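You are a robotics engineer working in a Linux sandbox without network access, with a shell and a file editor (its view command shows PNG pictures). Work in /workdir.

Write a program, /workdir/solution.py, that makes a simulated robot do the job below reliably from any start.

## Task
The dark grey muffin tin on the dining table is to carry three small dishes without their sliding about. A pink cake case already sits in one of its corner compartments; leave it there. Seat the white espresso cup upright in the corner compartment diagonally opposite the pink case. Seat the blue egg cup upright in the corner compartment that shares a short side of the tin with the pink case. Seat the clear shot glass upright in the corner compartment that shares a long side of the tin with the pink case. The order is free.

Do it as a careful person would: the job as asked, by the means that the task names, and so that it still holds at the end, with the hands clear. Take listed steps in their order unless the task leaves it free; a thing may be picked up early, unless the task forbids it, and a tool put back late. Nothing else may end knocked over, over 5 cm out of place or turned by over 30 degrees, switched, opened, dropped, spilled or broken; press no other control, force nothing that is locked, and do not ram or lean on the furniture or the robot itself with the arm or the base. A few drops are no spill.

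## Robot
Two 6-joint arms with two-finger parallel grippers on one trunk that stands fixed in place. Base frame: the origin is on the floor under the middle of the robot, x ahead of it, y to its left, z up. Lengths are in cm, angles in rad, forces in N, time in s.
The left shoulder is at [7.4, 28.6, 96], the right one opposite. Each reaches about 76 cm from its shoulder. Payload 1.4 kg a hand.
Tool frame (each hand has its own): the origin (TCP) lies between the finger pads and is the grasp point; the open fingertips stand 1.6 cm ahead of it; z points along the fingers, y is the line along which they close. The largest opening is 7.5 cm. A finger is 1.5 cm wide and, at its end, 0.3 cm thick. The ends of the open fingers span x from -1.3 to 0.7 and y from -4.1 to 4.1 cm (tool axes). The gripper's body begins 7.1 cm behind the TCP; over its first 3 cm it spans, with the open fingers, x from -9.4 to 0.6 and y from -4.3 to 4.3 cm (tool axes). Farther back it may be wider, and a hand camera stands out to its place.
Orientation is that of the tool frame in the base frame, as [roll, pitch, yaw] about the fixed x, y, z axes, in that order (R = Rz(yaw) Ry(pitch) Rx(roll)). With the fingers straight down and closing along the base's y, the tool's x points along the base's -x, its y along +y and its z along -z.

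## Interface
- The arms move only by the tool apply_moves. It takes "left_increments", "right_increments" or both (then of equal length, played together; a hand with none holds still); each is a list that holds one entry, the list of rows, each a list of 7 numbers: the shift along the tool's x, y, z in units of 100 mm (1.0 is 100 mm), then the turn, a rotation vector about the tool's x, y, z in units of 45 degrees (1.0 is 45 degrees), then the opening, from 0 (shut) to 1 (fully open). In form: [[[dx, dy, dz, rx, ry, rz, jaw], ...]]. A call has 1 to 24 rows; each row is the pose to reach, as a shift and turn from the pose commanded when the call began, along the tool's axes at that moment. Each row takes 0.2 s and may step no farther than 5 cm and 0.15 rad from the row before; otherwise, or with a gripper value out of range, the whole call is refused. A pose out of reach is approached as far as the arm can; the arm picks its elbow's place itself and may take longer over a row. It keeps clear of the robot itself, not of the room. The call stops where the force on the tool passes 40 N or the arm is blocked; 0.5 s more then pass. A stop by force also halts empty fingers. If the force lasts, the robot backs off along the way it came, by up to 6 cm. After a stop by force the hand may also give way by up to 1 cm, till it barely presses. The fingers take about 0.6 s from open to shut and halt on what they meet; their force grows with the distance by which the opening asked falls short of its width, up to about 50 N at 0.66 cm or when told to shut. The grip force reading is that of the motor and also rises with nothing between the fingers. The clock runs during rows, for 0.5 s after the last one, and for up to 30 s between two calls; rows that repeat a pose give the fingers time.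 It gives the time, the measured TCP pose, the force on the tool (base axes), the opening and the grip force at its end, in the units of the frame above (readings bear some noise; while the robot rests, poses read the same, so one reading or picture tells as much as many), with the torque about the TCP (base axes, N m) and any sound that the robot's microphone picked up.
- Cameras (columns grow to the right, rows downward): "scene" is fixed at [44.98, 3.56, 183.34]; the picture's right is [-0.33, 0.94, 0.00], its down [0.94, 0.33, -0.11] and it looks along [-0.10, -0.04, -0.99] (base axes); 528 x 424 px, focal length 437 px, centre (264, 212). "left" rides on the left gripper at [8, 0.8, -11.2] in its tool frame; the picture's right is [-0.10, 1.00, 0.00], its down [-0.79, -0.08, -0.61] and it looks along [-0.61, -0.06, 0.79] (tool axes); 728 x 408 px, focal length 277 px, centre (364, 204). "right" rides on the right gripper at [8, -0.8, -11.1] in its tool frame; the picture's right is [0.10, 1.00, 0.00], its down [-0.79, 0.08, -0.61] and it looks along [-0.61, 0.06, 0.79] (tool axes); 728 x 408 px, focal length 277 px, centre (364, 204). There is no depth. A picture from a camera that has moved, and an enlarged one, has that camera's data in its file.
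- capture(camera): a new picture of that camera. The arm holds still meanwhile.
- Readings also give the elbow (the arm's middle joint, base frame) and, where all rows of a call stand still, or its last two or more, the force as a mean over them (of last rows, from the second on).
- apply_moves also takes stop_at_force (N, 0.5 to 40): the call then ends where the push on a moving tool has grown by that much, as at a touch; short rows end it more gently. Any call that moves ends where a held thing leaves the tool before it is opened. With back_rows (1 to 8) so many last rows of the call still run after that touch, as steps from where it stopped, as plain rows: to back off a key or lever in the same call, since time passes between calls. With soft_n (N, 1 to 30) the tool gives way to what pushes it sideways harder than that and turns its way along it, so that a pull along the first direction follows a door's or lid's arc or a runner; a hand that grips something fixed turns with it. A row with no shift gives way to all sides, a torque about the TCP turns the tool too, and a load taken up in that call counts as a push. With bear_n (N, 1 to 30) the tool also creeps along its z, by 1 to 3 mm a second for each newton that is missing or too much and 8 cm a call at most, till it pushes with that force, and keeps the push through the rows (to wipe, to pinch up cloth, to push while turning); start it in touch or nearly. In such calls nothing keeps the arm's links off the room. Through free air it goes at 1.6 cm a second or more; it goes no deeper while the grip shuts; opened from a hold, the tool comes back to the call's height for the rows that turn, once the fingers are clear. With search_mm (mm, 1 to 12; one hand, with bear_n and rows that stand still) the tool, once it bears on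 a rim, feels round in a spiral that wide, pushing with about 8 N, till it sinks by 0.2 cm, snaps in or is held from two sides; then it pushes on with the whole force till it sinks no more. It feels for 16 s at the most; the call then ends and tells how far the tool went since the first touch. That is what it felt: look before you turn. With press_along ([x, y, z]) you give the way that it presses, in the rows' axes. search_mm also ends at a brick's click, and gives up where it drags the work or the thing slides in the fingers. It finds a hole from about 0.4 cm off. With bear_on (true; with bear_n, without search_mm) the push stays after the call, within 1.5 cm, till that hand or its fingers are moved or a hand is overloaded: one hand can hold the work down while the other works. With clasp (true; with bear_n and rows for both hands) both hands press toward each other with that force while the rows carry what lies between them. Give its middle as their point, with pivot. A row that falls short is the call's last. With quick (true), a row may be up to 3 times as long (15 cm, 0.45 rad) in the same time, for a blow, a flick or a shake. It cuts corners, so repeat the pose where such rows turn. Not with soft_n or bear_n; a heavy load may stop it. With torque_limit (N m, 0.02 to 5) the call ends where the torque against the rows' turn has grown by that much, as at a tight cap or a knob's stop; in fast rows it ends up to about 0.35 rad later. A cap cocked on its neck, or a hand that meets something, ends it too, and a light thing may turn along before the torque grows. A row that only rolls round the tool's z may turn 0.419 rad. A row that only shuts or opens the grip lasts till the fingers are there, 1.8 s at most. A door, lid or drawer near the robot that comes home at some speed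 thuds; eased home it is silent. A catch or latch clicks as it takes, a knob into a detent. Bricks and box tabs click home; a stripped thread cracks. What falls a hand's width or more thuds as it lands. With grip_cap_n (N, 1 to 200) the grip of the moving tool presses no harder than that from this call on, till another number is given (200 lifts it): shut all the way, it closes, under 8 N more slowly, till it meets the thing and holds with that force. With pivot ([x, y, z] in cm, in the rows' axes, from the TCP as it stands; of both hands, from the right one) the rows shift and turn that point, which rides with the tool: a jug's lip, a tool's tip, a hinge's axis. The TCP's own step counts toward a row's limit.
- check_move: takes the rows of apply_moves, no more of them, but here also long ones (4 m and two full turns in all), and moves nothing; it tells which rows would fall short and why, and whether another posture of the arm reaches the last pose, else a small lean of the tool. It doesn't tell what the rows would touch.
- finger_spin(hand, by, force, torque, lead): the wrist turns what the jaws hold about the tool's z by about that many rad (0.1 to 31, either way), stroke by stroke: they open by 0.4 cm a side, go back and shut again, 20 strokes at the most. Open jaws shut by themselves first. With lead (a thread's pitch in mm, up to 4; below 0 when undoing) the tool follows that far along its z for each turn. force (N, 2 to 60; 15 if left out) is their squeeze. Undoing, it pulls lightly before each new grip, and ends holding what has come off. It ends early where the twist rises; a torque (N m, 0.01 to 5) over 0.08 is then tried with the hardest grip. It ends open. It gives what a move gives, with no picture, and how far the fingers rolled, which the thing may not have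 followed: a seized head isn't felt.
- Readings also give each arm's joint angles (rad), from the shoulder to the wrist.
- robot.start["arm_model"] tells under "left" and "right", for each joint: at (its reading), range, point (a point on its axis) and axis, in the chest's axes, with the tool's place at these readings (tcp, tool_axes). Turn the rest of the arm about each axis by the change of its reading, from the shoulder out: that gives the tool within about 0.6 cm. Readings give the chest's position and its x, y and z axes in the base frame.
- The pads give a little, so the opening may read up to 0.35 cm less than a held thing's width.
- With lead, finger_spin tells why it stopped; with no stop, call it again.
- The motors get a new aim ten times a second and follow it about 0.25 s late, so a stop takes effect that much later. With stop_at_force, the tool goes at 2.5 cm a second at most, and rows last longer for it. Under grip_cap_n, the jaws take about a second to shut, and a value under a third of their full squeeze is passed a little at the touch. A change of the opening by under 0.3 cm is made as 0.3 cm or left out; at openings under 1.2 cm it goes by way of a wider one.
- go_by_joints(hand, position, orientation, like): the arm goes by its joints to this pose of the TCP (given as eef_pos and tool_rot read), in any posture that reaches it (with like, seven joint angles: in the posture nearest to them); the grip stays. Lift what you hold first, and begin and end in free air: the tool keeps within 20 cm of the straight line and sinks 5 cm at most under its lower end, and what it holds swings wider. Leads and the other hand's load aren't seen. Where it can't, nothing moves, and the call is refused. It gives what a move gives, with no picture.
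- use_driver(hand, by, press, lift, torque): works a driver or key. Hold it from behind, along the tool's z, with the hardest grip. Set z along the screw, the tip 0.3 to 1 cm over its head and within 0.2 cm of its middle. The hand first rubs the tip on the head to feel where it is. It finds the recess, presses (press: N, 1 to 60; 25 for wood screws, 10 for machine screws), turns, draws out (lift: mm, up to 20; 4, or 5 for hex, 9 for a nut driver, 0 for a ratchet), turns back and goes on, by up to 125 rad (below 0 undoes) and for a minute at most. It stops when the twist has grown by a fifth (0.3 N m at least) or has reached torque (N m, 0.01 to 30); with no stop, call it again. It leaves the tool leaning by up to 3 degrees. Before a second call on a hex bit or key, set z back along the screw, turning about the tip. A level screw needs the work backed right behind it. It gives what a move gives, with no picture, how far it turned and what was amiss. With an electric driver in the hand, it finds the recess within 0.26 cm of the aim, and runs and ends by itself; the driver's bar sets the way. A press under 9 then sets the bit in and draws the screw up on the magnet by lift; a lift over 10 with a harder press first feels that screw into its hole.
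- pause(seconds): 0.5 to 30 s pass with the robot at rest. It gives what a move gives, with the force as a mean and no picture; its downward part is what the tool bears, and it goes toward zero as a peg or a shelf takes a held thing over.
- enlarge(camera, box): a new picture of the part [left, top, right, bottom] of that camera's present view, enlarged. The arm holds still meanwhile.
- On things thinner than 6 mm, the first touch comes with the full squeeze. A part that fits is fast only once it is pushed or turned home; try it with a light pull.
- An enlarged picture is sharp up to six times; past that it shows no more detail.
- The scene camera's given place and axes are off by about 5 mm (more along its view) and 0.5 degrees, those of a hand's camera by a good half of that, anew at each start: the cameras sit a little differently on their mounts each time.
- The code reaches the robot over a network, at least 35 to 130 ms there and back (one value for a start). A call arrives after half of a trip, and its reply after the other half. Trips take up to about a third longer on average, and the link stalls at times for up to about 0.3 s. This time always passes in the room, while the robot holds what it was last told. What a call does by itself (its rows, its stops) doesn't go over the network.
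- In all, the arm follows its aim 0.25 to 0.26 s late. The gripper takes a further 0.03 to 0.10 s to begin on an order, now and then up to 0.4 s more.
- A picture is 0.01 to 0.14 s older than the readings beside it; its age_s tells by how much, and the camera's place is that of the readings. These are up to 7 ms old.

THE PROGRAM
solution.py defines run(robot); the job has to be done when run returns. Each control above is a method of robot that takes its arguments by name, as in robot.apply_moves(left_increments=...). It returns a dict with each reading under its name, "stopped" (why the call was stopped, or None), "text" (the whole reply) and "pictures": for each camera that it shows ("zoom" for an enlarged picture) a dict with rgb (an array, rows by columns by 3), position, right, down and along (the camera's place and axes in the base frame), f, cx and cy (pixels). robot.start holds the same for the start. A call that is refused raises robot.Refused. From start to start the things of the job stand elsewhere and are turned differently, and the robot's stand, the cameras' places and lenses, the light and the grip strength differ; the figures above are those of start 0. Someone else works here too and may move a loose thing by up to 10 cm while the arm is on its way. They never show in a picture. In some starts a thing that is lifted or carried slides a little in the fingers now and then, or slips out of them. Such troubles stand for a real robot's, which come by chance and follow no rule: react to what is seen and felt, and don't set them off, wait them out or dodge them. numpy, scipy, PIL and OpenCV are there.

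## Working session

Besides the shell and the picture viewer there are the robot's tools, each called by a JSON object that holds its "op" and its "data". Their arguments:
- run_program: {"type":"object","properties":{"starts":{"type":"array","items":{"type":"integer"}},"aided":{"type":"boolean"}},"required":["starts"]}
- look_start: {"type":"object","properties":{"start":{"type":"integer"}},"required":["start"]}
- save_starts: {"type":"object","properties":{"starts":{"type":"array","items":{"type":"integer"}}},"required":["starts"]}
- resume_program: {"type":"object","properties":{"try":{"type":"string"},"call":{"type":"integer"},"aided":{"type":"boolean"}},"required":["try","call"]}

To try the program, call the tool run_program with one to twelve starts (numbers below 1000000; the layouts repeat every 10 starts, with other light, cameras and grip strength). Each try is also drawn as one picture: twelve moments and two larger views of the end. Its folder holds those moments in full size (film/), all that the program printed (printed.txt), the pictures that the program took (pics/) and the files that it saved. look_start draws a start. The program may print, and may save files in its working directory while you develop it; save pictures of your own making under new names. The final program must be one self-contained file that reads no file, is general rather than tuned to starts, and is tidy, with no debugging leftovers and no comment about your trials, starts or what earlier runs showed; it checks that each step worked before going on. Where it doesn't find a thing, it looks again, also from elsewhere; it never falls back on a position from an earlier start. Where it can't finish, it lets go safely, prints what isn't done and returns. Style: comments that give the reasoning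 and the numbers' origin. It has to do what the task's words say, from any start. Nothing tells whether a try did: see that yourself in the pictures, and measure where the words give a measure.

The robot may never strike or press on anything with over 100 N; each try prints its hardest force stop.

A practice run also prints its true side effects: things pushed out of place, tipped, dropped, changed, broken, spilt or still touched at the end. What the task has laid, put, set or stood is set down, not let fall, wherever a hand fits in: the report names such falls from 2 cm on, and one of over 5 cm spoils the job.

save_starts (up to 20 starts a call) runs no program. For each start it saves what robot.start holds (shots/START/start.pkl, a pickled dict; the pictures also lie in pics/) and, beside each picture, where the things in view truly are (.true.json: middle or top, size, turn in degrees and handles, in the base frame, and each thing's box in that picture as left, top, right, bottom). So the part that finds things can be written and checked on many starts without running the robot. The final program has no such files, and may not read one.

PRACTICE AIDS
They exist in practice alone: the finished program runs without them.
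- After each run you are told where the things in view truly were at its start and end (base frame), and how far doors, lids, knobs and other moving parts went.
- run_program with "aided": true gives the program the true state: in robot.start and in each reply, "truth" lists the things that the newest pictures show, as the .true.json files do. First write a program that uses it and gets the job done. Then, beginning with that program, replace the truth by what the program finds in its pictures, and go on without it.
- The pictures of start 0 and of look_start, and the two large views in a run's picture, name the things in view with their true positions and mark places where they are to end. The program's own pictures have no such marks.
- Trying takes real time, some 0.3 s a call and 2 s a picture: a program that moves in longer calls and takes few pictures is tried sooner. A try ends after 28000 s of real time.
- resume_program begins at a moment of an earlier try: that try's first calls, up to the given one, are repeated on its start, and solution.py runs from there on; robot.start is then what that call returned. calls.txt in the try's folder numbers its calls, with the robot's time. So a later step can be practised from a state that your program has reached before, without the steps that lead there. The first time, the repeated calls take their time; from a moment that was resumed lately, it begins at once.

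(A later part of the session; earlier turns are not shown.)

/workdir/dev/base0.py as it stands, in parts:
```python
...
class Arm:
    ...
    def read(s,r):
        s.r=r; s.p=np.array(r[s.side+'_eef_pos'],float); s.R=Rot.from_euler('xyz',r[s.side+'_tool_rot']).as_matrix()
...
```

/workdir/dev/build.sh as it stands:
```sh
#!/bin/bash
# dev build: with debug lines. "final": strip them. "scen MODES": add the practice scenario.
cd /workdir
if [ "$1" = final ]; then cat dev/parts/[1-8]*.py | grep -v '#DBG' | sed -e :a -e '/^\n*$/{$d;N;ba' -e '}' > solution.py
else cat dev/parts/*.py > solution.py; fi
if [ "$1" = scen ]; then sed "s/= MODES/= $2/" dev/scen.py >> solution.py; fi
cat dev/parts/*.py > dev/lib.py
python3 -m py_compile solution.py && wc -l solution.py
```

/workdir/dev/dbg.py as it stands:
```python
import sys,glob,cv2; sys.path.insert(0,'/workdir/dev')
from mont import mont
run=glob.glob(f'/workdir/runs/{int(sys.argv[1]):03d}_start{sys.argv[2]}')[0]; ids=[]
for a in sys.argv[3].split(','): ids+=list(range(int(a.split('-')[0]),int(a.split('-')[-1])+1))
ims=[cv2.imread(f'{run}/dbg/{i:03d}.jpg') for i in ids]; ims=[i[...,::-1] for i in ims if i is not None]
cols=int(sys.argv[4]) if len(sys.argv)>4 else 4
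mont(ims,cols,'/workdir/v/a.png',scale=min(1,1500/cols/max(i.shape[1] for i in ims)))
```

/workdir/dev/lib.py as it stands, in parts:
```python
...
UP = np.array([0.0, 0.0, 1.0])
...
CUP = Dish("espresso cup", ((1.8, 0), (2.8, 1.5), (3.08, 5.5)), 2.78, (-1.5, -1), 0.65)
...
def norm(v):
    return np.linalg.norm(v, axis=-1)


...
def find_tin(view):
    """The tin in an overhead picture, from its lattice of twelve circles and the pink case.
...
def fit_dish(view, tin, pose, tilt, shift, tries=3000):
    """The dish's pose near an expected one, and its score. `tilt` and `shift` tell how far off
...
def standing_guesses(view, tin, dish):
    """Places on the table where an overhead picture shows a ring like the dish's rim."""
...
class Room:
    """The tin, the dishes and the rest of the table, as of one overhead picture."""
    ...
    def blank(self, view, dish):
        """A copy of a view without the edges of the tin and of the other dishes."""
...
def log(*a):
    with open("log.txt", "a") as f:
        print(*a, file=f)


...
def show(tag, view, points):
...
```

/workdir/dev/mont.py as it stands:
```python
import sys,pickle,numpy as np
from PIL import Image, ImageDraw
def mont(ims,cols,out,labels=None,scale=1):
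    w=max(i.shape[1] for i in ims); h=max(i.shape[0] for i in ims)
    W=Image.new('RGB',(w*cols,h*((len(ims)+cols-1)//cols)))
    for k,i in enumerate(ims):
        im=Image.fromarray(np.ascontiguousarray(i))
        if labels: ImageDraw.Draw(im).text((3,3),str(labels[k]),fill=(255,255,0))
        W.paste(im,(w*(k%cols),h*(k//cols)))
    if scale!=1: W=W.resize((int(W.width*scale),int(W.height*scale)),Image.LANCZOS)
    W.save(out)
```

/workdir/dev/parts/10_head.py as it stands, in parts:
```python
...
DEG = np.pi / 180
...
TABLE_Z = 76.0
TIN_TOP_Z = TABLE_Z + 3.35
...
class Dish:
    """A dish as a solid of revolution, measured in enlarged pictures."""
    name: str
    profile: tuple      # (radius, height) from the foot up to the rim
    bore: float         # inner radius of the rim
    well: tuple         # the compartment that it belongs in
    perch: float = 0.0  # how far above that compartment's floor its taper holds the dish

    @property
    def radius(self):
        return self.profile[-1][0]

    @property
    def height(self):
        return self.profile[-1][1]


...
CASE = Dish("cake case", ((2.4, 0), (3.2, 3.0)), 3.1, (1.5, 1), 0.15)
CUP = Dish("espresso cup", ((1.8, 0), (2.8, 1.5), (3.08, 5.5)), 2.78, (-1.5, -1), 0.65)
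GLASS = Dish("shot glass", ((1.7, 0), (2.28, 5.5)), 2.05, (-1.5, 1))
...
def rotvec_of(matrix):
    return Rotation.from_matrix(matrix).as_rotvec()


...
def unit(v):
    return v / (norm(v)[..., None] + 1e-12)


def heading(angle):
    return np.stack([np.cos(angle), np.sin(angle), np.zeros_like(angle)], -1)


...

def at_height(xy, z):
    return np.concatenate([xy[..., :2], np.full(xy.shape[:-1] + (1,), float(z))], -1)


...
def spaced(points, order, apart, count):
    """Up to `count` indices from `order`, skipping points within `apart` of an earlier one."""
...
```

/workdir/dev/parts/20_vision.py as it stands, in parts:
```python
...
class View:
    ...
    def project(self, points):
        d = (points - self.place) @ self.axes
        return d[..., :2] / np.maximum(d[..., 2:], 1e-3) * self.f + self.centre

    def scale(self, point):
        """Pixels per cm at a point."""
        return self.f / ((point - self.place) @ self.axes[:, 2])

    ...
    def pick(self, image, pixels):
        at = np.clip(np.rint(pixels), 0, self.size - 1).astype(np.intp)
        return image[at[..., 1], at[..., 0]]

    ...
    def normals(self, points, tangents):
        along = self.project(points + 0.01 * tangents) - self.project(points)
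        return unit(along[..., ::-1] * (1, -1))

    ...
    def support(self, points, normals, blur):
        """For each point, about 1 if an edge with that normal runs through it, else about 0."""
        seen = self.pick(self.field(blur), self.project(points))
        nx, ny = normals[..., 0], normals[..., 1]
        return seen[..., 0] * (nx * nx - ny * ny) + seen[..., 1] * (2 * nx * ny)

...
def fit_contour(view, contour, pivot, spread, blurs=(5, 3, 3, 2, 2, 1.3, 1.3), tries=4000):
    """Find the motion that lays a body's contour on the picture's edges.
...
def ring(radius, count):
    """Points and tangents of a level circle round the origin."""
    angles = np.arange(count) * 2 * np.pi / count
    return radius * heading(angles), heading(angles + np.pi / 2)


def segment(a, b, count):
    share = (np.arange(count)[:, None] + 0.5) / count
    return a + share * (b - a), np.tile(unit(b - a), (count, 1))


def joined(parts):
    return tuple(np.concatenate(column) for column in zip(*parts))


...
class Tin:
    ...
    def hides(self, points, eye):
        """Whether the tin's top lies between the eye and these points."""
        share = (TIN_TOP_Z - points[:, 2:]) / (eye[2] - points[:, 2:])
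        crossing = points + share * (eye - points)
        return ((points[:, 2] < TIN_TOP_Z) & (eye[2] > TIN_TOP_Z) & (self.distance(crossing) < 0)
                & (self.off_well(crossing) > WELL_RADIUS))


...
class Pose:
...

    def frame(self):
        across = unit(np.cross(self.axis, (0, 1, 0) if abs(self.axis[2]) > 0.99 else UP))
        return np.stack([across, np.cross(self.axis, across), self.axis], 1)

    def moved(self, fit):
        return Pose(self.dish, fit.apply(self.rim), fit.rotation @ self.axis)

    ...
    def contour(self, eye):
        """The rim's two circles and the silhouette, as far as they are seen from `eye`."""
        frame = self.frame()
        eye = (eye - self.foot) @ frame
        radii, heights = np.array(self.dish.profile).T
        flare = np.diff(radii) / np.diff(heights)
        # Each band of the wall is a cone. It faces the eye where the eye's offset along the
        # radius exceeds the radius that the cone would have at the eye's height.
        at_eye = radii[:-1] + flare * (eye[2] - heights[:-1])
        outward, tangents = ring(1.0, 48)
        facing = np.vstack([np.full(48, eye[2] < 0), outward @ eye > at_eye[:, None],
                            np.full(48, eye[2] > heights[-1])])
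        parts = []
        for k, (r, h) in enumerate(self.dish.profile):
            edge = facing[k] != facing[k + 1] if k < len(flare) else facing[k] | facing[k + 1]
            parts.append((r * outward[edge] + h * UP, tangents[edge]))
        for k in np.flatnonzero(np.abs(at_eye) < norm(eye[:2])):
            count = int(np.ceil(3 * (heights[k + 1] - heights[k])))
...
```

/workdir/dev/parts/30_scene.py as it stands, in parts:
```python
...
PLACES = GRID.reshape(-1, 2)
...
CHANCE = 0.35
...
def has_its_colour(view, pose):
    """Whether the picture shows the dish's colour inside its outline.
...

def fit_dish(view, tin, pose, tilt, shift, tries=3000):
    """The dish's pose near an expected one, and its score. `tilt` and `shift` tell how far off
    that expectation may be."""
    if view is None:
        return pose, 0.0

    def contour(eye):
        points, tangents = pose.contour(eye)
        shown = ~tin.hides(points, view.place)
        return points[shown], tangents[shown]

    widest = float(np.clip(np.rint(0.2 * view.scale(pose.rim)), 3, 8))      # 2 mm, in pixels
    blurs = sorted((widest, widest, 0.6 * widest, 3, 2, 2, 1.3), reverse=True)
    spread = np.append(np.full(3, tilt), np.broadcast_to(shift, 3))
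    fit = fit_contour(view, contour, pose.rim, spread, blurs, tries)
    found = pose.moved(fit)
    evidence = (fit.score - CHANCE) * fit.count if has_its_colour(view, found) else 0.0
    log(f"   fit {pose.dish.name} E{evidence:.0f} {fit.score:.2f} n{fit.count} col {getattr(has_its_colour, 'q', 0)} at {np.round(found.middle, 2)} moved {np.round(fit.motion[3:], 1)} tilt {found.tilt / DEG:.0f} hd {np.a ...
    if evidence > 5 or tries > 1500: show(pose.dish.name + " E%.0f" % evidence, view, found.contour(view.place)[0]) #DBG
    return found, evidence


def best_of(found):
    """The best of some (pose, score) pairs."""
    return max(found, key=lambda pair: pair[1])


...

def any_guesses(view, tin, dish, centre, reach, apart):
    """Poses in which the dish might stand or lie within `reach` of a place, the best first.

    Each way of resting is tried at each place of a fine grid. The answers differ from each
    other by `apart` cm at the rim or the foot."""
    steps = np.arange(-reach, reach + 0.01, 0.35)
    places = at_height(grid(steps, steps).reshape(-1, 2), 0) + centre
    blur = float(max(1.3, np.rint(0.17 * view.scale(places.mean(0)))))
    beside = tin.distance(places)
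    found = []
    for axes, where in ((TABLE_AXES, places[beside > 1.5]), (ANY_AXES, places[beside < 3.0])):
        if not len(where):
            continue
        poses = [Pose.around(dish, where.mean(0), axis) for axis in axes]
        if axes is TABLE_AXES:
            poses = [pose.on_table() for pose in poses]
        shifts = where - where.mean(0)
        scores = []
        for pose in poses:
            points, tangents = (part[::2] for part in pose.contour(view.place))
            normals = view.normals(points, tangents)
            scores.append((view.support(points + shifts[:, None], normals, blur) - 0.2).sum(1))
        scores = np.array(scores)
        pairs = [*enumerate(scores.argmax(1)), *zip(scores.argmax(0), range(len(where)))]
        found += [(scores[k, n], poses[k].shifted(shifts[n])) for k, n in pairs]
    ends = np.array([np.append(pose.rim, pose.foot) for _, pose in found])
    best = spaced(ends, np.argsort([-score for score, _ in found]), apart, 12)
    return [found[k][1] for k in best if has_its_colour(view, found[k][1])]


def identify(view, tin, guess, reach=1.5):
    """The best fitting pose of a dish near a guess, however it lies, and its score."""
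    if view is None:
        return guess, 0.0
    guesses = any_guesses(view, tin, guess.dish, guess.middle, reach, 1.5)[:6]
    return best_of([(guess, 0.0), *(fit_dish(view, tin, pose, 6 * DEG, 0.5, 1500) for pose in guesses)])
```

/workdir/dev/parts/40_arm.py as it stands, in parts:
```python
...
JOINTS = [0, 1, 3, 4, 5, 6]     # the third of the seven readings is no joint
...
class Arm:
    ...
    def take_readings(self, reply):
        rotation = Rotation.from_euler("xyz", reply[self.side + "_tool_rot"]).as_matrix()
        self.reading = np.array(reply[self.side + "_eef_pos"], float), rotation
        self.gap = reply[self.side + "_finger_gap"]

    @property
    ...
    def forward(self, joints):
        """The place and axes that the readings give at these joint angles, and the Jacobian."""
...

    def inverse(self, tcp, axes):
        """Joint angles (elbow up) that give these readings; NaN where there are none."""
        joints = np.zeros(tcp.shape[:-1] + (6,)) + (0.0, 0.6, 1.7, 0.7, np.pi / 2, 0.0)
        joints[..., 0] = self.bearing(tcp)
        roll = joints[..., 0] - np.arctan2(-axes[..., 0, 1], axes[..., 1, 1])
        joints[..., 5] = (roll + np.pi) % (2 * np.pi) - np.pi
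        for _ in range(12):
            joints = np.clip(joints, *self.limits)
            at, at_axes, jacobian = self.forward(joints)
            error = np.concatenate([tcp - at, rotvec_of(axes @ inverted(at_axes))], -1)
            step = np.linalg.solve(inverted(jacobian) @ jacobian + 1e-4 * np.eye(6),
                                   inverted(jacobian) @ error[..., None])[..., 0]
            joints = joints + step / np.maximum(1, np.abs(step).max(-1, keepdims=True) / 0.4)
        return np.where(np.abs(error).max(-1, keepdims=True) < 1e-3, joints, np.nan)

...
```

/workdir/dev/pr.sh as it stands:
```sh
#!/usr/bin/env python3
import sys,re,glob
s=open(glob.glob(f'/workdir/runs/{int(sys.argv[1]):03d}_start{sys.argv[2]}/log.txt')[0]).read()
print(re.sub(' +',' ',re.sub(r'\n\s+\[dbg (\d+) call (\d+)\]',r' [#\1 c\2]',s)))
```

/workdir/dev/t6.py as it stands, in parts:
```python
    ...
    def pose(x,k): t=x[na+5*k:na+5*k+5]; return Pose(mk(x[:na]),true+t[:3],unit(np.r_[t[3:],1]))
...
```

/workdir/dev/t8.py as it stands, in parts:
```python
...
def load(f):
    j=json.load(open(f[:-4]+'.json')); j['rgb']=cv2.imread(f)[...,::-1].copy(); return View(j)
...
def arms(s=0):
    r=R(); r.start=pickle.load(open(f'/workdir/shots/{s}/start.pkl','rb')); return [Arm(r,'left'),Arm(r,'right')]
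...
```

```bash
cd /workdir; dev/pr.sh 13 3 | grep -v "align\|fingers" | grep -m1 "TROUBLE a pose" -B50 -A50 | cut -c1-170
```

```text
 fit shot glass E-12 0.27 n154 col [-0.11 -0.09 -0.09] at [33.75 25.58 78.83] moved [0.2 1.2 0.1] tilt 99 hd -98
 fit shot glass E-1 0.34 n82 col [-0.11 -0.09 -0.09] at [33.64 25.58 78.19] moved [ 0.2 -0.2 -0.1] tilt 90 hd 96
 fit shot glass E2 0.36 n144 col [-0.13 -0.12 -0.1 ] at [33.77 -9.99 78.75] moved [ 0.1 0.4 -0. ] tilt 3 hd -15 [#41 c66]
 fit shot glass E-6 0.27 n77 col [-0.14 -0.11 -0.09] at [ 32.85 -10.45 77.91] moved [ 0.4 0.6 -0.2] tilt 86 hd 135
 fit shot glass E42 0.65 n139 col [-0.14 -0.11 -0.09] at [ 32.97 -10.39 78.54] moved [-0.9 -0.7 0.4] tilt 87 hd 135 [#42 c66]
 fit shot glass E-5 0.31 n143 col [-0.14 -0.12 -0.1 ] at [ 33.77 -10.1 78.6 ] moved [-0.1 -0. -0.2] tilt 4 hd -16
 fit shot glass E-4 0.29 n74 col [-0.14 -0.11 -0.09] at [ 33.07 -10.33 79.07] moved [-0.3 -0.1 0.2] tilt 87 hd 135
 fit shot glass E40 0.61 n153 col [-0.13 -0.11 -0.1 ] at [ 32.13 -11.18 78.13] moved [-0.3 0.6 0. ] tilt 87 hd 135 [#43 c66]
 fit shot glass E-8 0.30 n154 col [-0.14 -0.11 -0.1 ] at [33.58 -9.59 79.1 ] moved [-0.2 0.1 0. ] tilt 80 hd -95 [#44 c66]
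ADVANCE egg cup
 move left [43.6 -0.5 92.9] miss [ 0.1 0.04 -0.13] gap 7.5
 move left [42. 24.1 89.2] miss [-0.01 0.12 -0.06] gap 7.5
 fit egg cup E85 0.90 n155 col [0.11 0.52 0.96] at [44.16 23.58 78.46] moved [ 0.3 -0.2 0.1] tilt 0 hd 58 [#47 c72]
 PLAN stage 0 cost 1.2 goal [57.9 6.6 78.8] tilt 0 left grip [-0.2 0. -0. ] pitch 30 z [ 0.48 -0.13 -0.87] y [0.26 0.97 0. ] gap 6.0
 TRUTH egg cup [38.2, 15.5, 78.4] tilt 0 c73
 move left [41.1 24.4 85.9] miss [ 0.01 0.04 -0.04] gap 7.5
 fit egg cup E0 0.10 n177 col [-0.08 -0.07 -0.06] at [45.46 23.58 79.69] moved [ 1.3 -0. 1.3] tilt 0 hd 165 [#49 c76]
TROUBLE the egg cup is not where it was
 move left [37.9 25.4 91.5] miss [-0.06 -0.06 -0.04] gap 6.0
 move left [23.4 50.7 98. ] miss [-0.08 -0.06 -0.16] gap 7.5
SURVEY tin [49.55 -5.34 79.35] [0.005 1. 0. ]
 fit egg cup E0 0.00 n142 col [-0.02 -0.02 -0.02] at [44.18 23.59 78.39] moved [ 0. -0. -0.] tilt 1 hd -66 [#50 c81]
 fit espresso cup E49 0.95 n82 col [-0.03 -0.02 -0.01] at [ 53.1 -33.67 79.36] moved [-0. 0.2 0.4] tilt 87 hd -78 [#51 c82]
 fit espresso cup E9 0.42 n131 col [-0.04 -0.02 -0.01] at [ 53. -32.92 79.02] moved [-0. 0.3 0.2] tilt 13 hd 92 [#52 c82]
 fit espresso cup E4 0.40 n82 col [-0.03 -0.02 -0.01] at [ 53.49 -34.28 79.51] moved [0.5 0.1 0.2] tilt 94 hd -170
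 fit espresso cup E49 0.95 n82 col [-0.03 -0.02 -0.01] at [ 53.1 -33.65 79.41] moved [0.2 0.4 0.4] tilt 87 hd -78 [#53 c82]
 fit espresso cup E-14 0.26 n153 col [-0.03 -0.01 -0. ] at [ 52.77 -34.83 78.7 ] moved [-0.3 -0.2 0.1] tilt 78 hd 30
 fit espresso cup E-3 0.31 n82 col [-0.03 -0.02 -0.01] at [ 53.04 -33.39 79.34] moved [ 0. -0.8 0.3] tilt 88 hd -173
 fit espresso cup E-3 0.33 n154 col [-0.03 -0.02 -0.01] at [ 53.51 -33.33 78.7 ] moved [ 0.2 -0.1 -0.4] tilt 90 hd 9
 fit shot glass E43 0.64 n149 col [-0.14 -0.11 -0.09] at [ 32.9 -10.4 78.09] moved [ 0. 0.1 -0. ] tilt 87 hd 135 [#54 c83]
 fit shot glass E-1 0.34 n77 col [-0.14 -0.11 -0.1 ] at [ 32.87 -10.42 77.88] moved [ 0.3 0.7 -0.2] tilt 87 hd 135
 fit shot glass E1 0.36 n68 col [-0.14 -0.11 -0.09] at [ 32.95 -10.37 78.32] moved [-0.7 -0.7 0.2] tilt 87 hd 135
 fit shot glass E5 0.38 n142 col [-0.14 -0.12 -0.1 ] at [ 33.65 -10.11 78.15] moved [-0. 0.1 0.1] tilt 3 hd -3
 fit shot glass E-5 0.29 n82 col [-0.13 -0.1 -0.1 ] at [ 32. -11.28 77.96] moved [ 0.4 0.5 -0.1] tilt 86 hd 135
 fit shot glass E-13 0.20 n82 col [-0.14 -0.11 -0.1 ] at [ 33.57 -10.61 78.44] moved [-0.1 -0.1 0.1] tilt 79 hd -99
 fit shot glass E-10 0.29 n153 col [-0.13 -0.11 -0.1 ] at [ 31.69 -12.32 78.45] moved [-0.7 -0.3 0.3] tilt 87 hd 119
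 fit egg cup E80 0.92 n140 col [0.34 0.64 1.01] at [38.89 15.23 78.93] moved [-0.1 0. 0.5] tilt 0 hd 118 [#55 c85]
 fit shot glass E49 0.71 n136 col [-0.05 -0.03 0. ] at [42.02 -8.43 80.93] moved [0. 0.3 0.6] tilt 2 hd 87 [#56 c87] [#57 c87]
ADVANCE espresso cup
 move right [ 51.2 -33.7 93.3] miss [-0.15 0.03 0.32] gap 7.46
 move right [ 51.2 -33.7 89.7] miss [0.01 0.08 0.2 ] gap 7.46
 fit espresso cup E39 0.84 n80 col [-0.1 -0.09 -0.08] at [ 53.03 -33.72 78.89] moved [-0.1 0.2 -0.1] tilt 87 hd -77 [#59 c91]
 fit espresso cup E-14 0.25 n135 col [-0.11 -0.09 -0.08] at [ 51.72 -33.96 78.77] moved [-0.1 0.1 -0. ] tilt 7 hd -177
 fit espresso cup E39 0.84 n80 col [-0.1 -0.09 -0.08] at [ 53.03 -33.72 78.88] moved [-0. 0.1 -0.1] tilt 87 hd -77 [#60 c91]
 fit espresso cup E-6 0.30 n139 col [-0.1 -0.08 -0.08] at [ 53.87 -34.11 78.72] moved [0.5 0.2 0.6] tilt 68 hd 177
 fit espresso cup E-3 0.32 n82 col [-0.11 -0.09 -0.08] at [ 51.58 -34.12 79.36] moved [-0.3 0. 0.7] tilt 79 hd 11
 fit espresso cup E29 0.71 n82 col [-0.1 -0.09 -0.08] at [ 53.14 -33.63 78.58] moved [-0. -0.5 -0.6] tilt 91 hd -75 [#61 c91]
 fit espresso cup E-14 0.25 n139 col [-0.1 -0.09 -0.08] at [ 53.83 -34.17 78.88] moved [ 0.6 -0.4 0.6] tilt 72 hd 175
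 PLAN stage 2 cost 104.1 goal [ 57.8 -17.4 79.9] tilt 0 right grip [-0.8 0. -0.3] pitch 55 z [ 0.1 0.54 -0.84] y [0.94 0.23 0.26] gap 7.7
 move right [ 51.2 -33.9 93.3] miss [-0.1 -0.02 -0.15] gap 7.46
TROUBLE a pose is out of reach
 move right [ 23.3 -50.7 98. ] miss [ 0.06 -0.21 -0. ] gap 7.46
SURVEY tin [49.55 -5.34 79.35] [0.006 1. 0. ]
 fit egg cup E79 0.91 n140 col [0.35 0.65 1.01] at [38.88 15.23 78.87] moved [ 0.1 -0.1 0.5] tilt 0 hd 112 [#62 c95]
 fit espresso cup E50 0.95 n82 col [-0.03 -0.02 -0. ] at [ 53.11 -33.67 79.35] moved [0. 0. 0.4] tilt 87 hd -78 [#63 c96]
 fit espresso cup E-4 0.32 n138 col [-0.04 -0.02 -0.01] at [ 53.16 -32.7 78.58] moved [ 0.1 0.4 -0.2] tilt 7 hd 114
 fit espresso cup E-4 0.30 n82 col [-0.03 -0.02 -0.01] at [ 52.98 -33.5 79.12] moved [0. 0.4 0.1] tilt 87 hd -173
 fit espresso cup E49 0.95 n82 col [-0.03 -0.02 -0. ] at [ 53.11 -33.65 79.41] moved [0.3 0.2 0.4] tilt 87 hd -78 [#64 c96]
 fit espresso cup E-10 0.28 n154 col [-0.03 -0.01 -0. ] at [ 52.87 -34.75 78.97] moved [-0. 0. 0.2] tilt 82 hd 28
 fit espresso cup E-1 0.33 n82 col [-0.03 -0.01 -0. ] at [ 53.31 -34.09 80.04] moved [-0. -0.3 0.6] tilt 96 hd 16
 fit espresso cup E4 0.39 n82 col [-0.04 -0.02 -0.01] at [ 53.39 -33.16 79.56] moved [ 0.8 -0.1 0.1] tilt 96 hd -175
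 fit shot glass E27 0.55 n137 col [-0.05 -0.03 0.01] at [41.99 -8.7 79.16] moved [ 0.1 -0. 0. ] tilt 2 hd 101 [#65 c97]
 fit shot glass E41 0.65 n137 col [-0.06 -0.03 -0. ] at [41.18 -8.9 79.72] moved [-0.2 0.2 0.7] tilt 16 hd 30 [#66 c97]
 fit shot glass E43 0.67 n136 col [-0.05 -0.03 0. ] at [42.01 -8.44 80.83] moved [0.3 0.4 1.7] tilt 2 hd 82 [#67 c97]
 fit shot glass E28 0.55 n141 col [-0.05 -0.03 0. ] at [42.13 -8.99 79.26] moved [ 0.1 -0. 0.3] tilt 9 hd 115 [#68 c97]
 fit shot glass E28 0.56 n136 col [-0.06 -0.03 -0. ] at [40.97 -8.75 79.5 ] moved [-0. 0.1 0.5] tilt 22 hd 9 [#69 c97]
 fit shot glass E32 0.57 n142 col [-0.06 -0.03 -0. ] at [41.68 -9.28 80.34] moved [0.2 0.5 1.4] tilt 19 hd 73 [#70 c97]
 fit shot glass E20 0.52 n121 col [-0.05 -0.03 0. ] at [42.25 -8.92 79.22] moved [-0.1 -0. 0.2] tilt 9 hd 131 [#71 c97] [#72 c97]
ADVANCE shot glass
 move right [40.2 -9.6 93.3] miss [-0. -0.06 0.24] gap 7.46
 move right [40.2 -9.6 90. ] miss [-0.01 0.06 0.24] gap 7.46
 fit shot glass E-7 0.28 n112 col [-0.14 -0.11 -0.08] at [40.46 -9.99 78.26] moved [-2.1 -1.5 -1. ] tilt 14 hd -176 [#74 c101]
 fit shot glass E0 0.35 n133 col [-0.13 -0.08 -0.04] at [41.32 -9.68 79.28] moved [-0.2 0.2 -0.1] tilt 50 hd -162
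 fit shot glass E-3 0.32 n130 col [-0.14 -0.09 -0.07] at [40.28 -9.21 78.94] moved [ 0.3 0.4 -0.1] tilt 34 hd -124
 fit shot glass E0 0.35 n136 col [-0.13 -0.08 -0.03] at [41.51 -9.55 79.2 ] moved [-0.1 -0.1 0.1] tilt 56 hd -160
 fit shot glass E1 0.36 n50 col [-0.13 -0.09 -0.04] at [ 40.37 -10.13 79.23] moved [ 0.2 0.1 -0.4] tilt 69 hd 69
 fit shot glass E-12 0.21 n87 col [-0.15 -0.11 -0.08] at [ 40.07 -10.3 79.68] moved [-0.4 -0.1 0.6] tilt 16 hd -162
 fit shot glass E-9 0.27 n114 col [-0.15 -0.1 -0.07] at [40.09 -9.3 78.83] moved [-0.3 -0.1 -0.2] tilt 29 hd -122
TROUBLE the shot glass is not where it was
 move right [40.2 -9.4 93.3] miss [-0.02 -0.09 -0.02] gap 7.46
 move right [ 23.3 -50.7 98. ] miss [-0.04 0. 0.06] gap 7.46
SURVEY tin [49.55 -5.33 79.35] [0.006 1. 0. ]
 fit egg cup E80 0.92 n140 col [0.35 0.65 1.01] at [38.89 15.23 78.95] moved [ 0.1 -0.1 0.5] tilt 0 hd 121 [#75 c105]
 fit espresso cup E50 0.95 n82 col [-0.03 -0.02 -0.01] at [ 53.1 -33.66 79.36] moved [-0. 0.2 0.4] tilt 87 hd -78 [#76 c106]
 fit espresso cup E50 0.95 n82 col [-0.03 -0.02 -0.01] at [ 53.1 -33.64 79.42] moved [0.2 0.3 0.4] tilt 86 hd -78 [#77 c106]
 fit espresso cup E1 0.36 n82 col [-0.03 -0.02 -0.01] at [ 53.24 -34.46 79.21] moved [ 0.2 -0.1 0.1] tilt 89 hd -171
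 fit espresso cup E5 0.39 n133 col [-0.04 -0.02 -0.01] at [ 52.96 -32.93 78.84] moved [-0. 0.2 0. ] tilt 11 hd 87 [#78 c106]
 fit espresso cup E-2 0.32 n82 col [-0.03 -0.02 -0.01] at [ 53.01 -33.36 79.42] moved [ 0. -0.8 0.4] tilt 87 hd -173
 fit espresso cup E-10 0.28 n153 col [-0.03 -0.01 -0. ] at [ 52.77 -34.72 78.83] moved [-0.2 -0.3 0.3] tilt 77 hd 24
 fit espresso cup E-6 0.31 n154 col [-0.03 -0.02 -0.01] at [ 53.45 -32.97 79.12] moved [ 0.1 -0.1 -0.1] tilt 91 hd 8
 fit shot glass E27 0.55 n139 col [-0.05 -0.03 0. ] at [41.87 -8.56 79.72] moved [0. 0.1 0.6] tilt 2 hd 109 [#79 c107]
 fit shot glass E32 0.58 n143 col [-0.06 -0.03 -0.01] at [40.98 -9.05 79.12] moved [-0.3 -0.2 0.1] tilt 19 hd 31 [#80 c107]
 fit shot glass E35 0.60 n139 col [-0.05 -0.03 0. ] at [42.01 -8.48 80.62] moved [0.2 0. 1.5] tilt 2 hd 112 [#81 c107]
 fit shot glass E23 0.52 n142 col [-0.05 -0.03 0. ] at [42.09 -9.06 79.44] moved [ 0.1 -0. 0.4] tilt 11 hd 107 [#82 c107]
 fit shot glass E24 0.52 n147 col [-0.07 -0.03 -0.01] at [40.65 -9.2 79.11] moved [-0.2 0.2 0.2] tilt 25 hd 29 [#83 c107]
 fit shot glass E39 0.66 n127 col [-0.05 -0.03 -0. ] at [41.39 -8.5 79.87] moved [0.1 0. 0.8] tilt 10 hd 2 [#84 c107]
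 fit shot glass E13 0.44 n143 col [-0.07 -0.03 -0. ] at [41.67 -9.51 79.22] moved [0.1 0.3 0.2] tilt 19 hd 80 [#85 c107] [#86 c107]
ADVANCE egg cup
 move left [37.1 16.1 89.2] miss [0.09 0.1 0.14] gap 7.5
 fit egg cup E87 0.91 n155 col [0.12 0.55 0.97] at [38.87 15.25 78.56] moved [ 0.1 -0. 0.2] tilt 0 hd 40 [#88 c110]
 PLAN stage 0 cost 1.3 goal [57.9 6.6 78.8] tilt 0 left grip [-0.2 0. -0. ] pitch 30 z [ 0.25 -0.43 -0.87] y [0.87 0.5 0. ] gap 6.0
```

```bash
cd /workdir; python3 dev/dbg.py 13 3 42,56,66,57,51,59,74,72 4; cp v/a.png v/b.png; python3 dev/dbg.py 13 4 64,68,70,72,76,77,78,79,80,82,85,89 4
```

```text
(no output)
```

View /workdir/v/b.png

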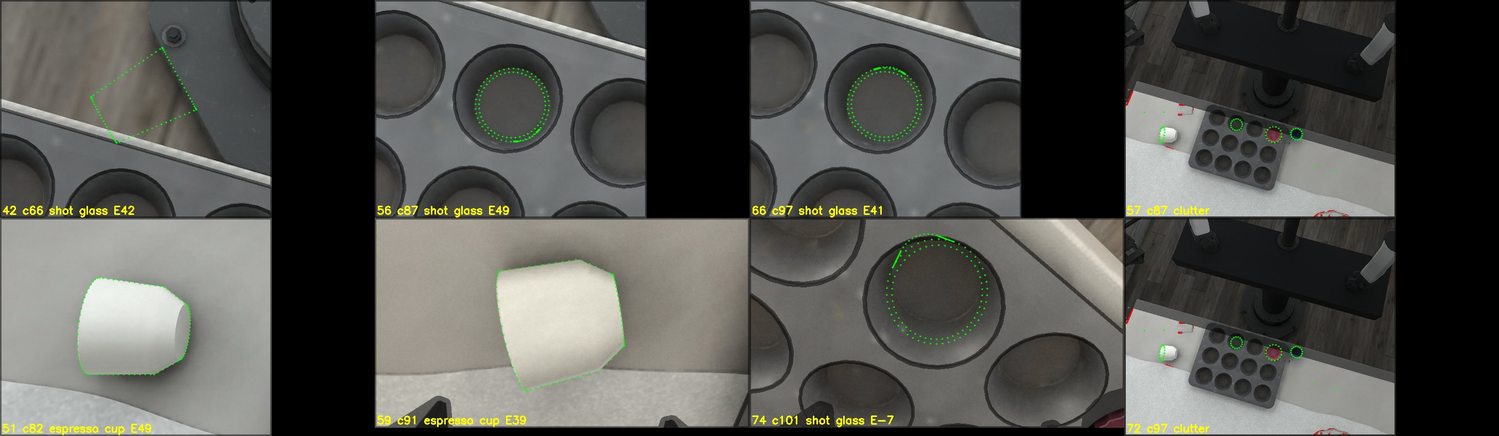

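View /workdir/v/a.png

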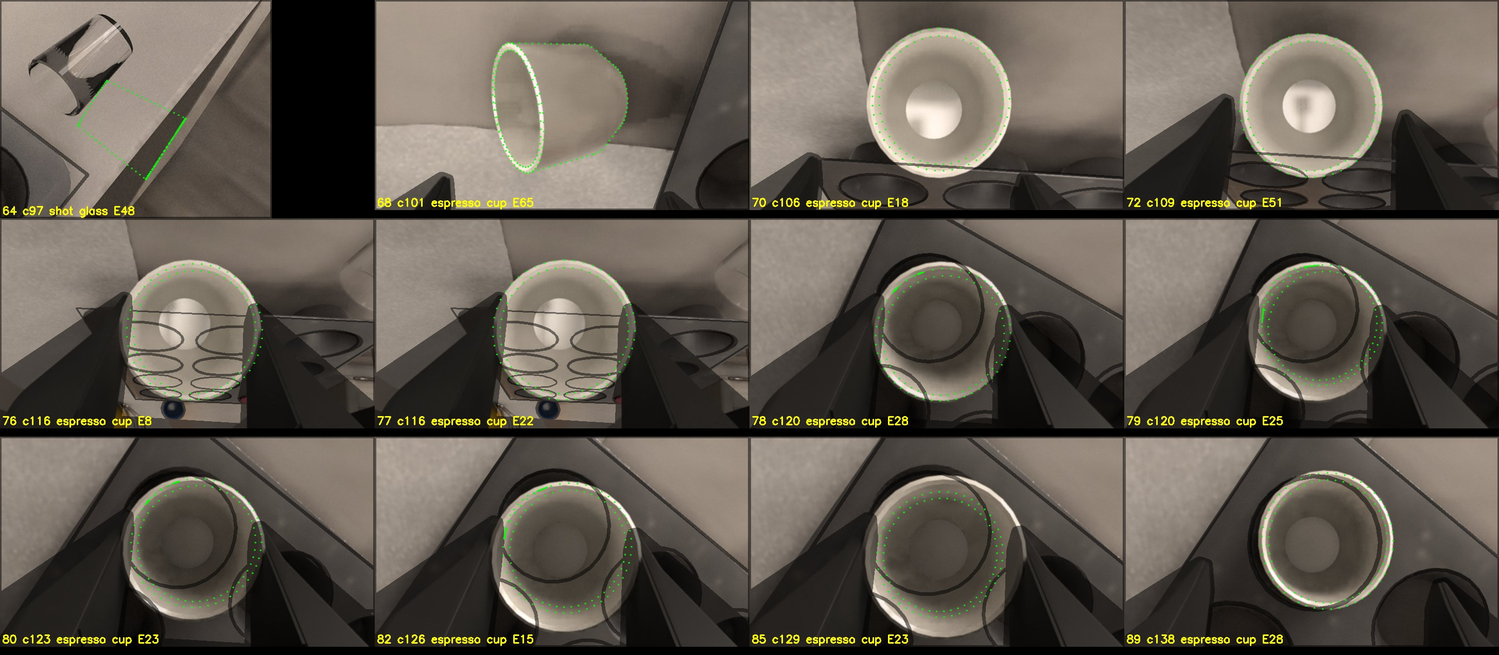

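```bash
cd /workdir; cat > dev/t9.py <<'E'
import sys; sys.path.insert(0,'/workdir/dev')
from t8 import *
lib.log=lambda *a:None; lib.show=lambda *a:None
rs=np.arange(1.2,2.2,0.03); hs=np.arange(0,1.6,0.1); tot=np.zeros((len(hs),len(rs)))
for d in sorted(glob.glob('runs/009_start*')):
    v=load(sorted(glob.glob(d+'/pics/*_scene.png'))[1]); tin=find_tin(v); room=Room(v,tin)
    g=standing_guesses(room.blank(v,CUP),tin,CUP)[0]
    for f in sorted(glob.glob(d+'/pics/*_zoom.png'))[:3]:
        z=load(f); z.place,z.axes=v.place,v.axes
        if norm(z.project(g.middle)-z.size/2)>60: continue
        p,e=fit_dish(z,tin,g,0.01,0.5)
        pts,tg=ring(1,48)
        m=np.array([[z.support(p.foot+r*pts+h*UP,z.normals(p.foot+r*pts,tg),1.3).mean() for r in rs] for h in hs])
        i,j=np.unravel_index(m.argmax(),m.shape); print(d,round(e),hs[i].round(1),rs[j].round(2),m.max().round(2)); tot+=m
i,j=np.unravel_index(tot.argmax(),tot.shape); print(hs[i],rs[j])
E
python3 dev/t9.py
```

```text
runs/009_start1 81 1.0 1.26 0.49
runs/009_start10 73 0.2 1.53 0.93
runs/009_start11 76 0.2 1.53 0.88
runs/009_start12 76 0.2 1.53 0.81
runs/009_start13 49 0.1 1.53 0.86
runs/009_start14 83 0.3 1.53 0.7
runs/009_start15 82 0.9 1.32 0.63
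runs/009_start16 76 0.5 1.2 0.56
runs/009_start17 79 0.2 1.53 0.94
runs/009_start18 82 0.2 1.53 0.61
runs/009_start19 82 0.3 1.53 0.77
runs/009_start2 76 0.1 1.53 0.68
0.2 1.5300000000000002
```

```bash
cd /workdir; python3 - <<'E'
p='dev/parts/10_head.py'; s=open(p).read()
s=s.replace('''    perch: float = 0.0  # how far above that compartment's floor its taper holds the dish
''','''    perch: float = 0.0  # how far above that compartment's floor its taper holds the dish
    floor: tuple = ()   # (radius, height) of its inner floor, if that has a sharp edge
''').replace("2.78, (-1.5, -1), 0.65)","2.78, (-1.5, -1), 0.65, (1.53, 0.3))")
open(p,'w').write(s)

p='dev/parts/20_vision.py'; s=open(p).read()
i=s.index("        outward, tangents = ring(1.0, 48)")
s=s[:i]+'''        outward, tangents = ring(1.0, 120)
        facing = np.vstack([np.full(120, eye[2] < 0), outward @ eye > at_eye[:, None],
                            np.full(120, eye[2] > heights[-1])])
        parts = []
        for k, (r, h) in enumerate(self.dish.profile):
            edge = facing[k] != facing[k + 1] if k < len(flare) else facing[k] | facing[k + 1]
            parts.append((r * outward[edge] + h * UP, tangents[edge]))
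        for k in np.flatnonzero(np.abs(at_eye) < norm(eye[:2])):
            count = int(np.ceil(7 * (heights[k + 1] - heights[k])))
            for side in (-1, 1):
                out = heading(np.arctan2(eye[1], eye[0])
                              + side * np.arccos(at_eye[k] / norm(eye[:2])))
                parts.append(segment(radii[k] * out + heights[k] * UP,
                                     radii[k + 1] * out + heights[k + 1] * UP, count))
        points, along = joined(parts)
        ray = points[:, None] + np.linspace(0.3, 7, 16)[:, None] * unit(eye - points)[:, None]
        wall = np.interp(ray[..., 2], heights, radii, left=0, right=0)
        clear = (norm(ray[..., :2]) > wall - 0.03).all(1)
        parts = [(points[clear], along[clear])]
        if eye[2] > heights[-1]:
            parts.append((self.dish.bore * outward + heights[-1] * UP, tangents))
            if self.dish.floor:
                r, h = self.dish.floor
                points = r * outward + h * UP
                mouth = points + (heights[-1] - h) / (eye[2] - h) * (eye - points)
                clear = norm(mouth[:, :2]) < self.dish.bore
                parts.append((points[clear], tangents[clear]))
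        points, along = joined(parts)
        # Keep one point to each 3 mm square of the view, so that no edge is counted twice.
        sight = points - eye
        flat = (sight @ axes_along(unit(sight.mean(0))))[:, :2] / norm(sight)[:, None] * norm(eye)
        keep = np.unique(np.floor(flat / 0.3) @ (1, 1000), return_index=True)[1]
        return points[keep] @ frame.T + self.foot, along[keep] @ frame.T


'''
s=s.replace('''    def frame(self):
        across = unit(np.cross(self.axis, (0, 1, 0) if abs(self.axis[2]) > 0.99 else UP))
        return np.stack([across, np.cross(self.axis, across), self.axis], 1)
''','''    def frame(self):
        return axes_along(self.axis)
''')
s=s.replace("norm(sight)[:, None] * norm(eye)","norm(sight)[:, None] * norm(sight).mean()")
s=s.replace('''        flat = (sight @ axes_along(unit(sight.mean(0))))[:, :2] / norm(sight)[:, None] * norm(sight).mean()''','''        flat = norm(sight).mean() * unit(sight) @ axes_along(unit(sight.mean(0)))[:, :2]''')
open(p,'w').write(s)

p='dev/parts/10_head.py'; s=open(p).read()
s=s.replace('''def at_height(''','''def axes_along(z):
    """Three axes at right angles, as columns, of which the last is given."""
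    x = unit(np.cross(z, (0, 1, 0) if abs(z[2]) > 0.99 else UP))
    return np.stack([x, np.cross(z, x), z], 1)


def at_height(''')
open(p,'w').write(s)

p='dev/parts/30_scene.py'; s=open(p).read()
i=s.index("def fit_dish("); j=s.index("def best_of(")
s=s[:i]+'''def fit_dish(view, pose, tilt, shift, tin=None, pivot=None, tries=3000):
    """The dish's pose near an expected one, and the evidence for it. `tilt` (about the pivot, or
    else the rim) and `shift` tell how far off that expectation may be."""
    if view is None:
        return pose, 0.0

    def contour(eye):
        points, tangents = pose.contour(eye)
        shown = slice(None) if tin is None else ~tin.hides(points, view.place)
        return points[shown], tangents[shown]

    widest = float(np.clip(np.rint(0.2 * view.scale(pose.rim)), 3, 8))      # 2 mm, in pixels
    blurs = sorted((widest, widest, 0.6 * widest, 3, 2, 2, 1.3), reverse=True)
    spread = np.append(np.broadcast_to(tilt, 3), np.broadcast_to(shift, 3))
    fit = fit_contour(view, contour, pose.rim if pivot is None else pivot, spread, blurs, tries)
    found = pose.moved(fit)
    evidence = (fit.score - CHANCE) * fit.count if has_its_colour(view, found) else 0.0
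    log(f"   fit {pose.dish.name} E{evidence:.0f} {fit.score:.2f} n{fit.count} col {getattr(has_its_colour, 'q', 0)} at {np.round(found.middle, 2)} moved {np.round(fit.motion[3:], 1)} tilt {found.tilt / DEG:.0f} hd {np.arctan2(found.axis[1], found.axis[0]) / DEG:.0f}") #DBG
    if evidence > 10 or tries > 1500: show(pose.dish.name + " E%.0f" % evidence, view, found.contour(view.place)[0]) #DBG
    return found, evidence


'''+s[j:]
s=s.replace("fit_dish(view, tin, pose, 6 * DEG, 0.5, 1500)","fit_dish(view, pose, 6 * DEG, 0.5, tin, tries=1500)")
s=s.replace('''def any_guesses(view, tin, dish, centre, reach, apart):''','''def changed_places(view, earlier):
    """Places where two overhead pictures differ by a patch of a dish's size, the most first."""
    change = view.log - earlier.log
    change -= cv2.GaussianBlur(change, (0, 0), 3)       # drops soft shadows
    amount = cv2.GaussianBlur(np.abs(change).mean(2), (0, 0), 2 * view.scale(TABLE_Z * UP))
    places = at_height(PLACES, TIN_TOP_Z + 1)
    amount = view.pick(amount * view.free, view.project(places))
    order = np.argsort(-amount)
    log("   changes", np.median(amount[amount > 0]), [(np.round(places[k, :2]).tolist(), round(float(amount[k] / np.median(amount[amount > 0])), 1)) for k in spaced(places, order, 5.0, 12)]) #DBG
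    return places[spaced(places, order[amount[order] > 1.5 * np.median(amount[amount > 0])], 5.0, 12)]


def any_guesses(view, tin, dish, centre, reach, apart):''')
open(p,'w').write(s)

p='dev/parts/40_arm.py'; s=open(p).read()
s=s.replace('''        self.gap = reply[self.side + "_finger_gap"]
''','''        self.joints = np.array(reply[self.side + "_joint angles"])[JOINTS]
        self.gap = reply[self.side + "_finger_gap"]
''')
s=s.replace('''    def inverse(self, tcp, axes):
        """Joint angles (elbow up) that give these readings; NaN where there are none."""''','''    def inverse(self, tcp, axes, within=1e-3):
        """Joint angles (elbow up) that give these readings; NaN where there are none."""''')
s=s.replace("keepdims=True) < 1e-3, joints, np.nan)","keepdims=True) < within, joints, np.nan)")
open(p,'w').write(s)
E
cat > /tmp/t.py <<'E'
import sys; sys.path.insert(0,'/workdir/dev')
from t8 import *
for s in range(0,40,5):
  for a in arms(s):
    p,R,_=a.forward(a.joints); print(np.round(p-a.reading[0],2),np.round(rotvec_of(R@a.reading[1].T),4), np.round(a.inverse(*a.reading)-a.joints,4))
print(np.round(a.limits,2))
E
dev/build.sh; python3 /tmp/t.py
```

```text
1673 solution.py
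[0.01 0.01 0.03] [-0.0009 -0.0024  0.0013] [ 0.      0.0026 -0.0018  0.0016 -0.0011 -0.0013]
[-0.01 -0.    0.  ] [ 0.0018  0.0013 -0.0007] [ 0.0006 -0.0019  0.002  -0.0022  0.0004 -0.    ]
[ 0.01  0.01 -0.  ] [ 0.0012 -0.0011  0.0003] [-0.0004  0.0002 -0.0002  0.     -0.0016 -0.0007]
[0.03 0.01 0.  ] [ 0.0017 -0.0014 -0.0007] [ 0.0005 -0.0009  0.0013 -0.0004  0.0022 -0.0001]
[-0.01 -0.02 -0.03] [ 0.0004 -0.0001 -0.0007] [-0.0007 -0.0005 -0.0004  0.0007 -0.0003 -0.0001]
[-0.04 -0.   -0.06] [-0.0004  0.0001 -0.0027] [ 0.0012  0.0009 -0.0035  0.0027 -0.0003 -0.0016]
[-0.01 -0.01  0.  ] [ 0.0006 -0.0001  0.0005] [-0.0007 -0.0003  0.0005 -0.0005 -0.0005 -0.0012]
[-0.02 -0.02 -0.02] [ 0.0006 -0.0003 -0.0007] [ 0.0015 -0.     -0.0008  0.0007  0.0007  0.0008]
[-0.07  0.03  0.02] [-0.001   0.0002 -0.0015] [-0.0006  0.0029 -0.0026  0.0002  0.0009  0.0009]
[-0.04  0.    0.03] [-0.0006 -0.0003 -0.0027] [ 0.001   0.0013 -0.0001 -0.0006 -0.0003 -0.0017]
[-0.01  0.01 -0.05] [-0.0005  0.0021  0.0005] [ 0.0009 -0.0006 -0.0014  0.0009  0.0018  0.0004]
[-0.05  0.02 -0.07] [-0.0008 -0.0004  0.0001] [-0.0017  0.0014 -0.0044  0.003  -0.0009 -0.0016]
[-0.01  0.01 -0.03] [ 0.0005  0.0006 -0.0007] [-0.0001 -0.0001 -0.0011  0.0005  0.      0.0006]
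[-0.01 -0.04  0.01] [ 0.0003 -0.0004 -0.0006] [ 0.0016 -0.0006  0.0011 -0.0005  0.0005  0.0009]
[-0.03 -0.   -0.02] [0.0008 0.0005 0.0004] [-0.0006 -0.     -0.0009  0.0001 -0.0002 -0.0011]
[ 0.01 -0.01  0.02] [-0.0006 -0.0016  0.0004] [-0.0002  0.001  -0.0001  0.0006 -0.001   0.0002]
[[-2.58 -1.54  0.03 -1.54  0.03 -2.06]
 [ 3.02  2.06  3.05  1.54  3.11  2.06]]
```

```bash
cd /workdir; tail -3 runs/013_start4/joints.jsonl | python3 -c "
import sys,json,numpy as np
for l in sys.stdin:
    r=json.loads(l); print(r[:3]); print(np.round(r[3:],3))
"; tail -5 runs/013_start4/calls.txt | cut -c1-300
```

```text
['right', 'espresso cup', 0.3]
[[ 0.527  0.986  1.     1.247  2.016 -1.587]
 [ 0.515  0.982  1.032  1.215  2.02  -1.59 ]
 [ 0.511  0.97   1.031  1.215  2.031 -1.593]
 [ 0.516  0.987  1.022  1.223  2.016 -1.593]]
['right', 'espresso cup', None]
[[ 0.517  0.986  1.025  1.221  2.017 -1.59 ]
 [ 0.503  0.991  1.018  1.213  2.021 -1.604]
 [ 0.498  1.002  1.009  1.206  2.036 -1.605]
 [ 0.502  0.993  1.014  1.205  2.018 -1.601]]
['right', None, None]
[[ 0.502  0.992  1.027  1.195  2.017 -1.601]
 [ 0.551  1.008  0.777  1.451  2.013 -1.546]
 [ 0.553  1.019  0.768  1.457  2.012 -1.538]
 [ 0.551  1.005  0.778  1.449  2.016 -1.54 ]]
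134 207.3 s apply_moves
135 209.3 s apply_moves
136 210.6 s apply_moves
137 210.7 s capture
138 211.3 s enlarge
```

```bash
cd /workdir; cat > solution.py <<'E'
import numpy as np
def run(robot):
    def go(rows):
        r = robot.apply_moves(right_increments=[rows])
        print(repr(r["stopped"]), r["right_eef_pos"], r["right_tool_rot"], r["right_joint angles"])
        print("   ", [l for l in r["text"].split("\n") if not l.startswith(("left", "right", "chest", "time"))])
    go([[0,0,-0.2*k,0,0,0,1] for k in list(range(1,11))+list(range(9,-1,-1))])   # 20 cm up and back
    go([[0,0,-0.2*k,0,0,0,1] for k in range(1,11)])   # 20 cm up
    go([[0,0,0.2*k,0,0,0,1] for k in range(1,6)])   # 10 cm down
E
```

```text
(no output)
```

{"op": "run_program", "data": {"starts": [0], "aided": true}}

```text
start 0: the program ran to its end; ended at 4 s after 3 calls; force stops 0; side effects: none; picture: runs/014_start0/film.png
truly, at the start (base frame, cm): espresso cup middle [48.4, -28.3, 78.8], turned -71.0 degrees; muffin tin top [57.3, -17.0, 76.5], turned -90.0 degrees; egg cup middle [51.1, 31.4, 78.4], turned -68.0 degrees; muffin tin top [57.3, 7.0, 76.5], turned -90.0 degrees; shot glass middle [36.9, -27.0, 78.8], turned 161.0 degrees; muffin tin top [40.7, -17.0, 76.4], turned -90.0 degrees; cake case middle [40.7, 7.0, 78.1], turned -90.0 degrees; muffin tin middle [49.0, -5.0, 77.7], turned -90.0 degrees
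truly, at the end (base frame, cm): espresso cup middle [48.4, -28.3, 78.8], turned -71.0 degrees; muffin tin top [57.3, -17.0, 76.5], turned -90.0 degrees; egg cup middle [51.1, 31.4, 78.4], turned -68.0 degrees; muffin tin top [57.3, 7.0, 76.5], turned -90.0 degrees; shot glass middle [36.9, -27.0, 78.8], turned 161.0 degrees; muffin tin top [40.7, -17.0, 76.4], turned -90.0 degrees; cake case middle [40.7, 7.0, 78.1], turned -90.0 degrees; muffin tin middle [49.0, -5.0, 77.7], turned -90.0 degrees
None [23.12, -49.61, 103.43] [-3.128, -0.002, 3.138] [-0.733, 0.086, 0.0, 1.52, 1.529, 1.583, -0.728]
    []
None [23.16, -49.61, 103.47] [-3.126, -0.002, 3.138] [-0.731, 0.086, 0.0, 1.518, 1.529, 1.583, -0.728]
    []
None [23.35, -49.89, 93.96] [-3.121, 0.005, 3.14] [-0.735, 0.084, 0.0, 1.899, 1.141, 1.583, -0.731]
    []
```

```bash
cd /workdir; cat > solution.py <<'E'
import numpy as np
def run(robot):
    def go(rows):
        r = robot.apply_moves(right_increments=[rows])
        print(r["text"]); print({k: v for k, v in r.items() if not k.startswith(("left", "right", "chest", "text", "truth", "pictures"))})
    go([[0,0,-0.2*k,0,0,0,1] for k in list(range(1,11))+list(range(9,-1,-1))])   # 20 cm up and back
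E
```

```text
(no output)
```

{"op": "run_program", "data": {"starts": [0], "aided": true}}

```text
start 0: the program ran to its end; ended at 1 s after 1 calls; force stops 0; side effects: none; picture: runs/015_start0/film.png
truly, at the start (base frame, cm): espresso cup middle [48.4, -28.3, 78.8], turned -71.0 degrees; muffin tin top [57.3, -17.0, 76.5], turned -90.0 degrees; egg cup middle [51.1, 31.4, 78.4], turned -68.0 degrees; muffin tin top [57.3, 7.0, 76.5], turned -90.0 degrees; shot glass middle [36.9, -27.0, 78.8], turned 161.0 degrees; muffin tin top [40.7, -17.0, 76.4], turned -90.0 degrees; cake case middle [40.7, 7.0, 78.1], turned -90.0 degrees; muffin tin middle [49.0, -5.0, 77.7], turned -90.0 degrees
truly, at the end (base frame, cm): espresso cup middle [48.4, -28.3, 78.8], turned -71.0 degrees; muffin tin top [57.3, -17.0, 76.5], turned -90.0 degrees; egg cup middle [51.1, 31.4, 78.4], turned -68.0 degrees; muffin tin top [57.3, 7.0, 76.5], turned -90.0 degrees; shot glass middle [36.9, -27.0, 78.8], turned 161.0 degrees; muffin tin top [40.7, -17.0, 76.4], turned -90.0 degrees; cake case middle [40.7, 7.0, 78.1], turned -90.0 degrees; muffin tin middle [49.0, -5.0, 77.7], turned -90.0 degrees
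time: 1.4
left_eef_pos: [26.78, 4.7, 97.2]
left_tool_rot: [3.129, -0.004, 3.136]
left_force: [-0.2, -0.7, -0.2]
left_moment: [0.0, -0.01, 0.0]
left_finger_gap: 7.49
left_grip_force: 0.0
left_joint angles: [0.791, 0.337, 0.0, 1.461, 1.353, 1.578, 0.787]
left_elbow: [13.59, 22.39, 120.89]
right_eef_pos: [23.13, -49.61, 103.43]
right_tool_rot: [-3.128, -0.002, 3.138]
right_force: [-3.3, 2.5, -2.3]
right_moment: [-0.02, -0.08, 0.04]
right_finger_gap: 7.49
right_grip_force: 0.2
right_joint angles: [-0.733, 0.086, 0.0, 1.52, 1.529, 1.583, -0.728]
right_elbow: [9.22, -32.81, 122.3]
right hand out of reach, approached as far as the arm can: row 4 (row 4: joint 4 at its end (1 is at the shoulder); short by 1.6 cm and 0.0 rad)
right joints allow a turn about the tool's z of: [2.967, -1.222]
chest position: [-0.01, 0.0, 96.01]
chest axes: [[1.0, 0.0, 0.0], [0.0, 1.0, 0.0], [0.0, 0.0, 1.0]]
{'stopped': None, 'time': 1.4}
```

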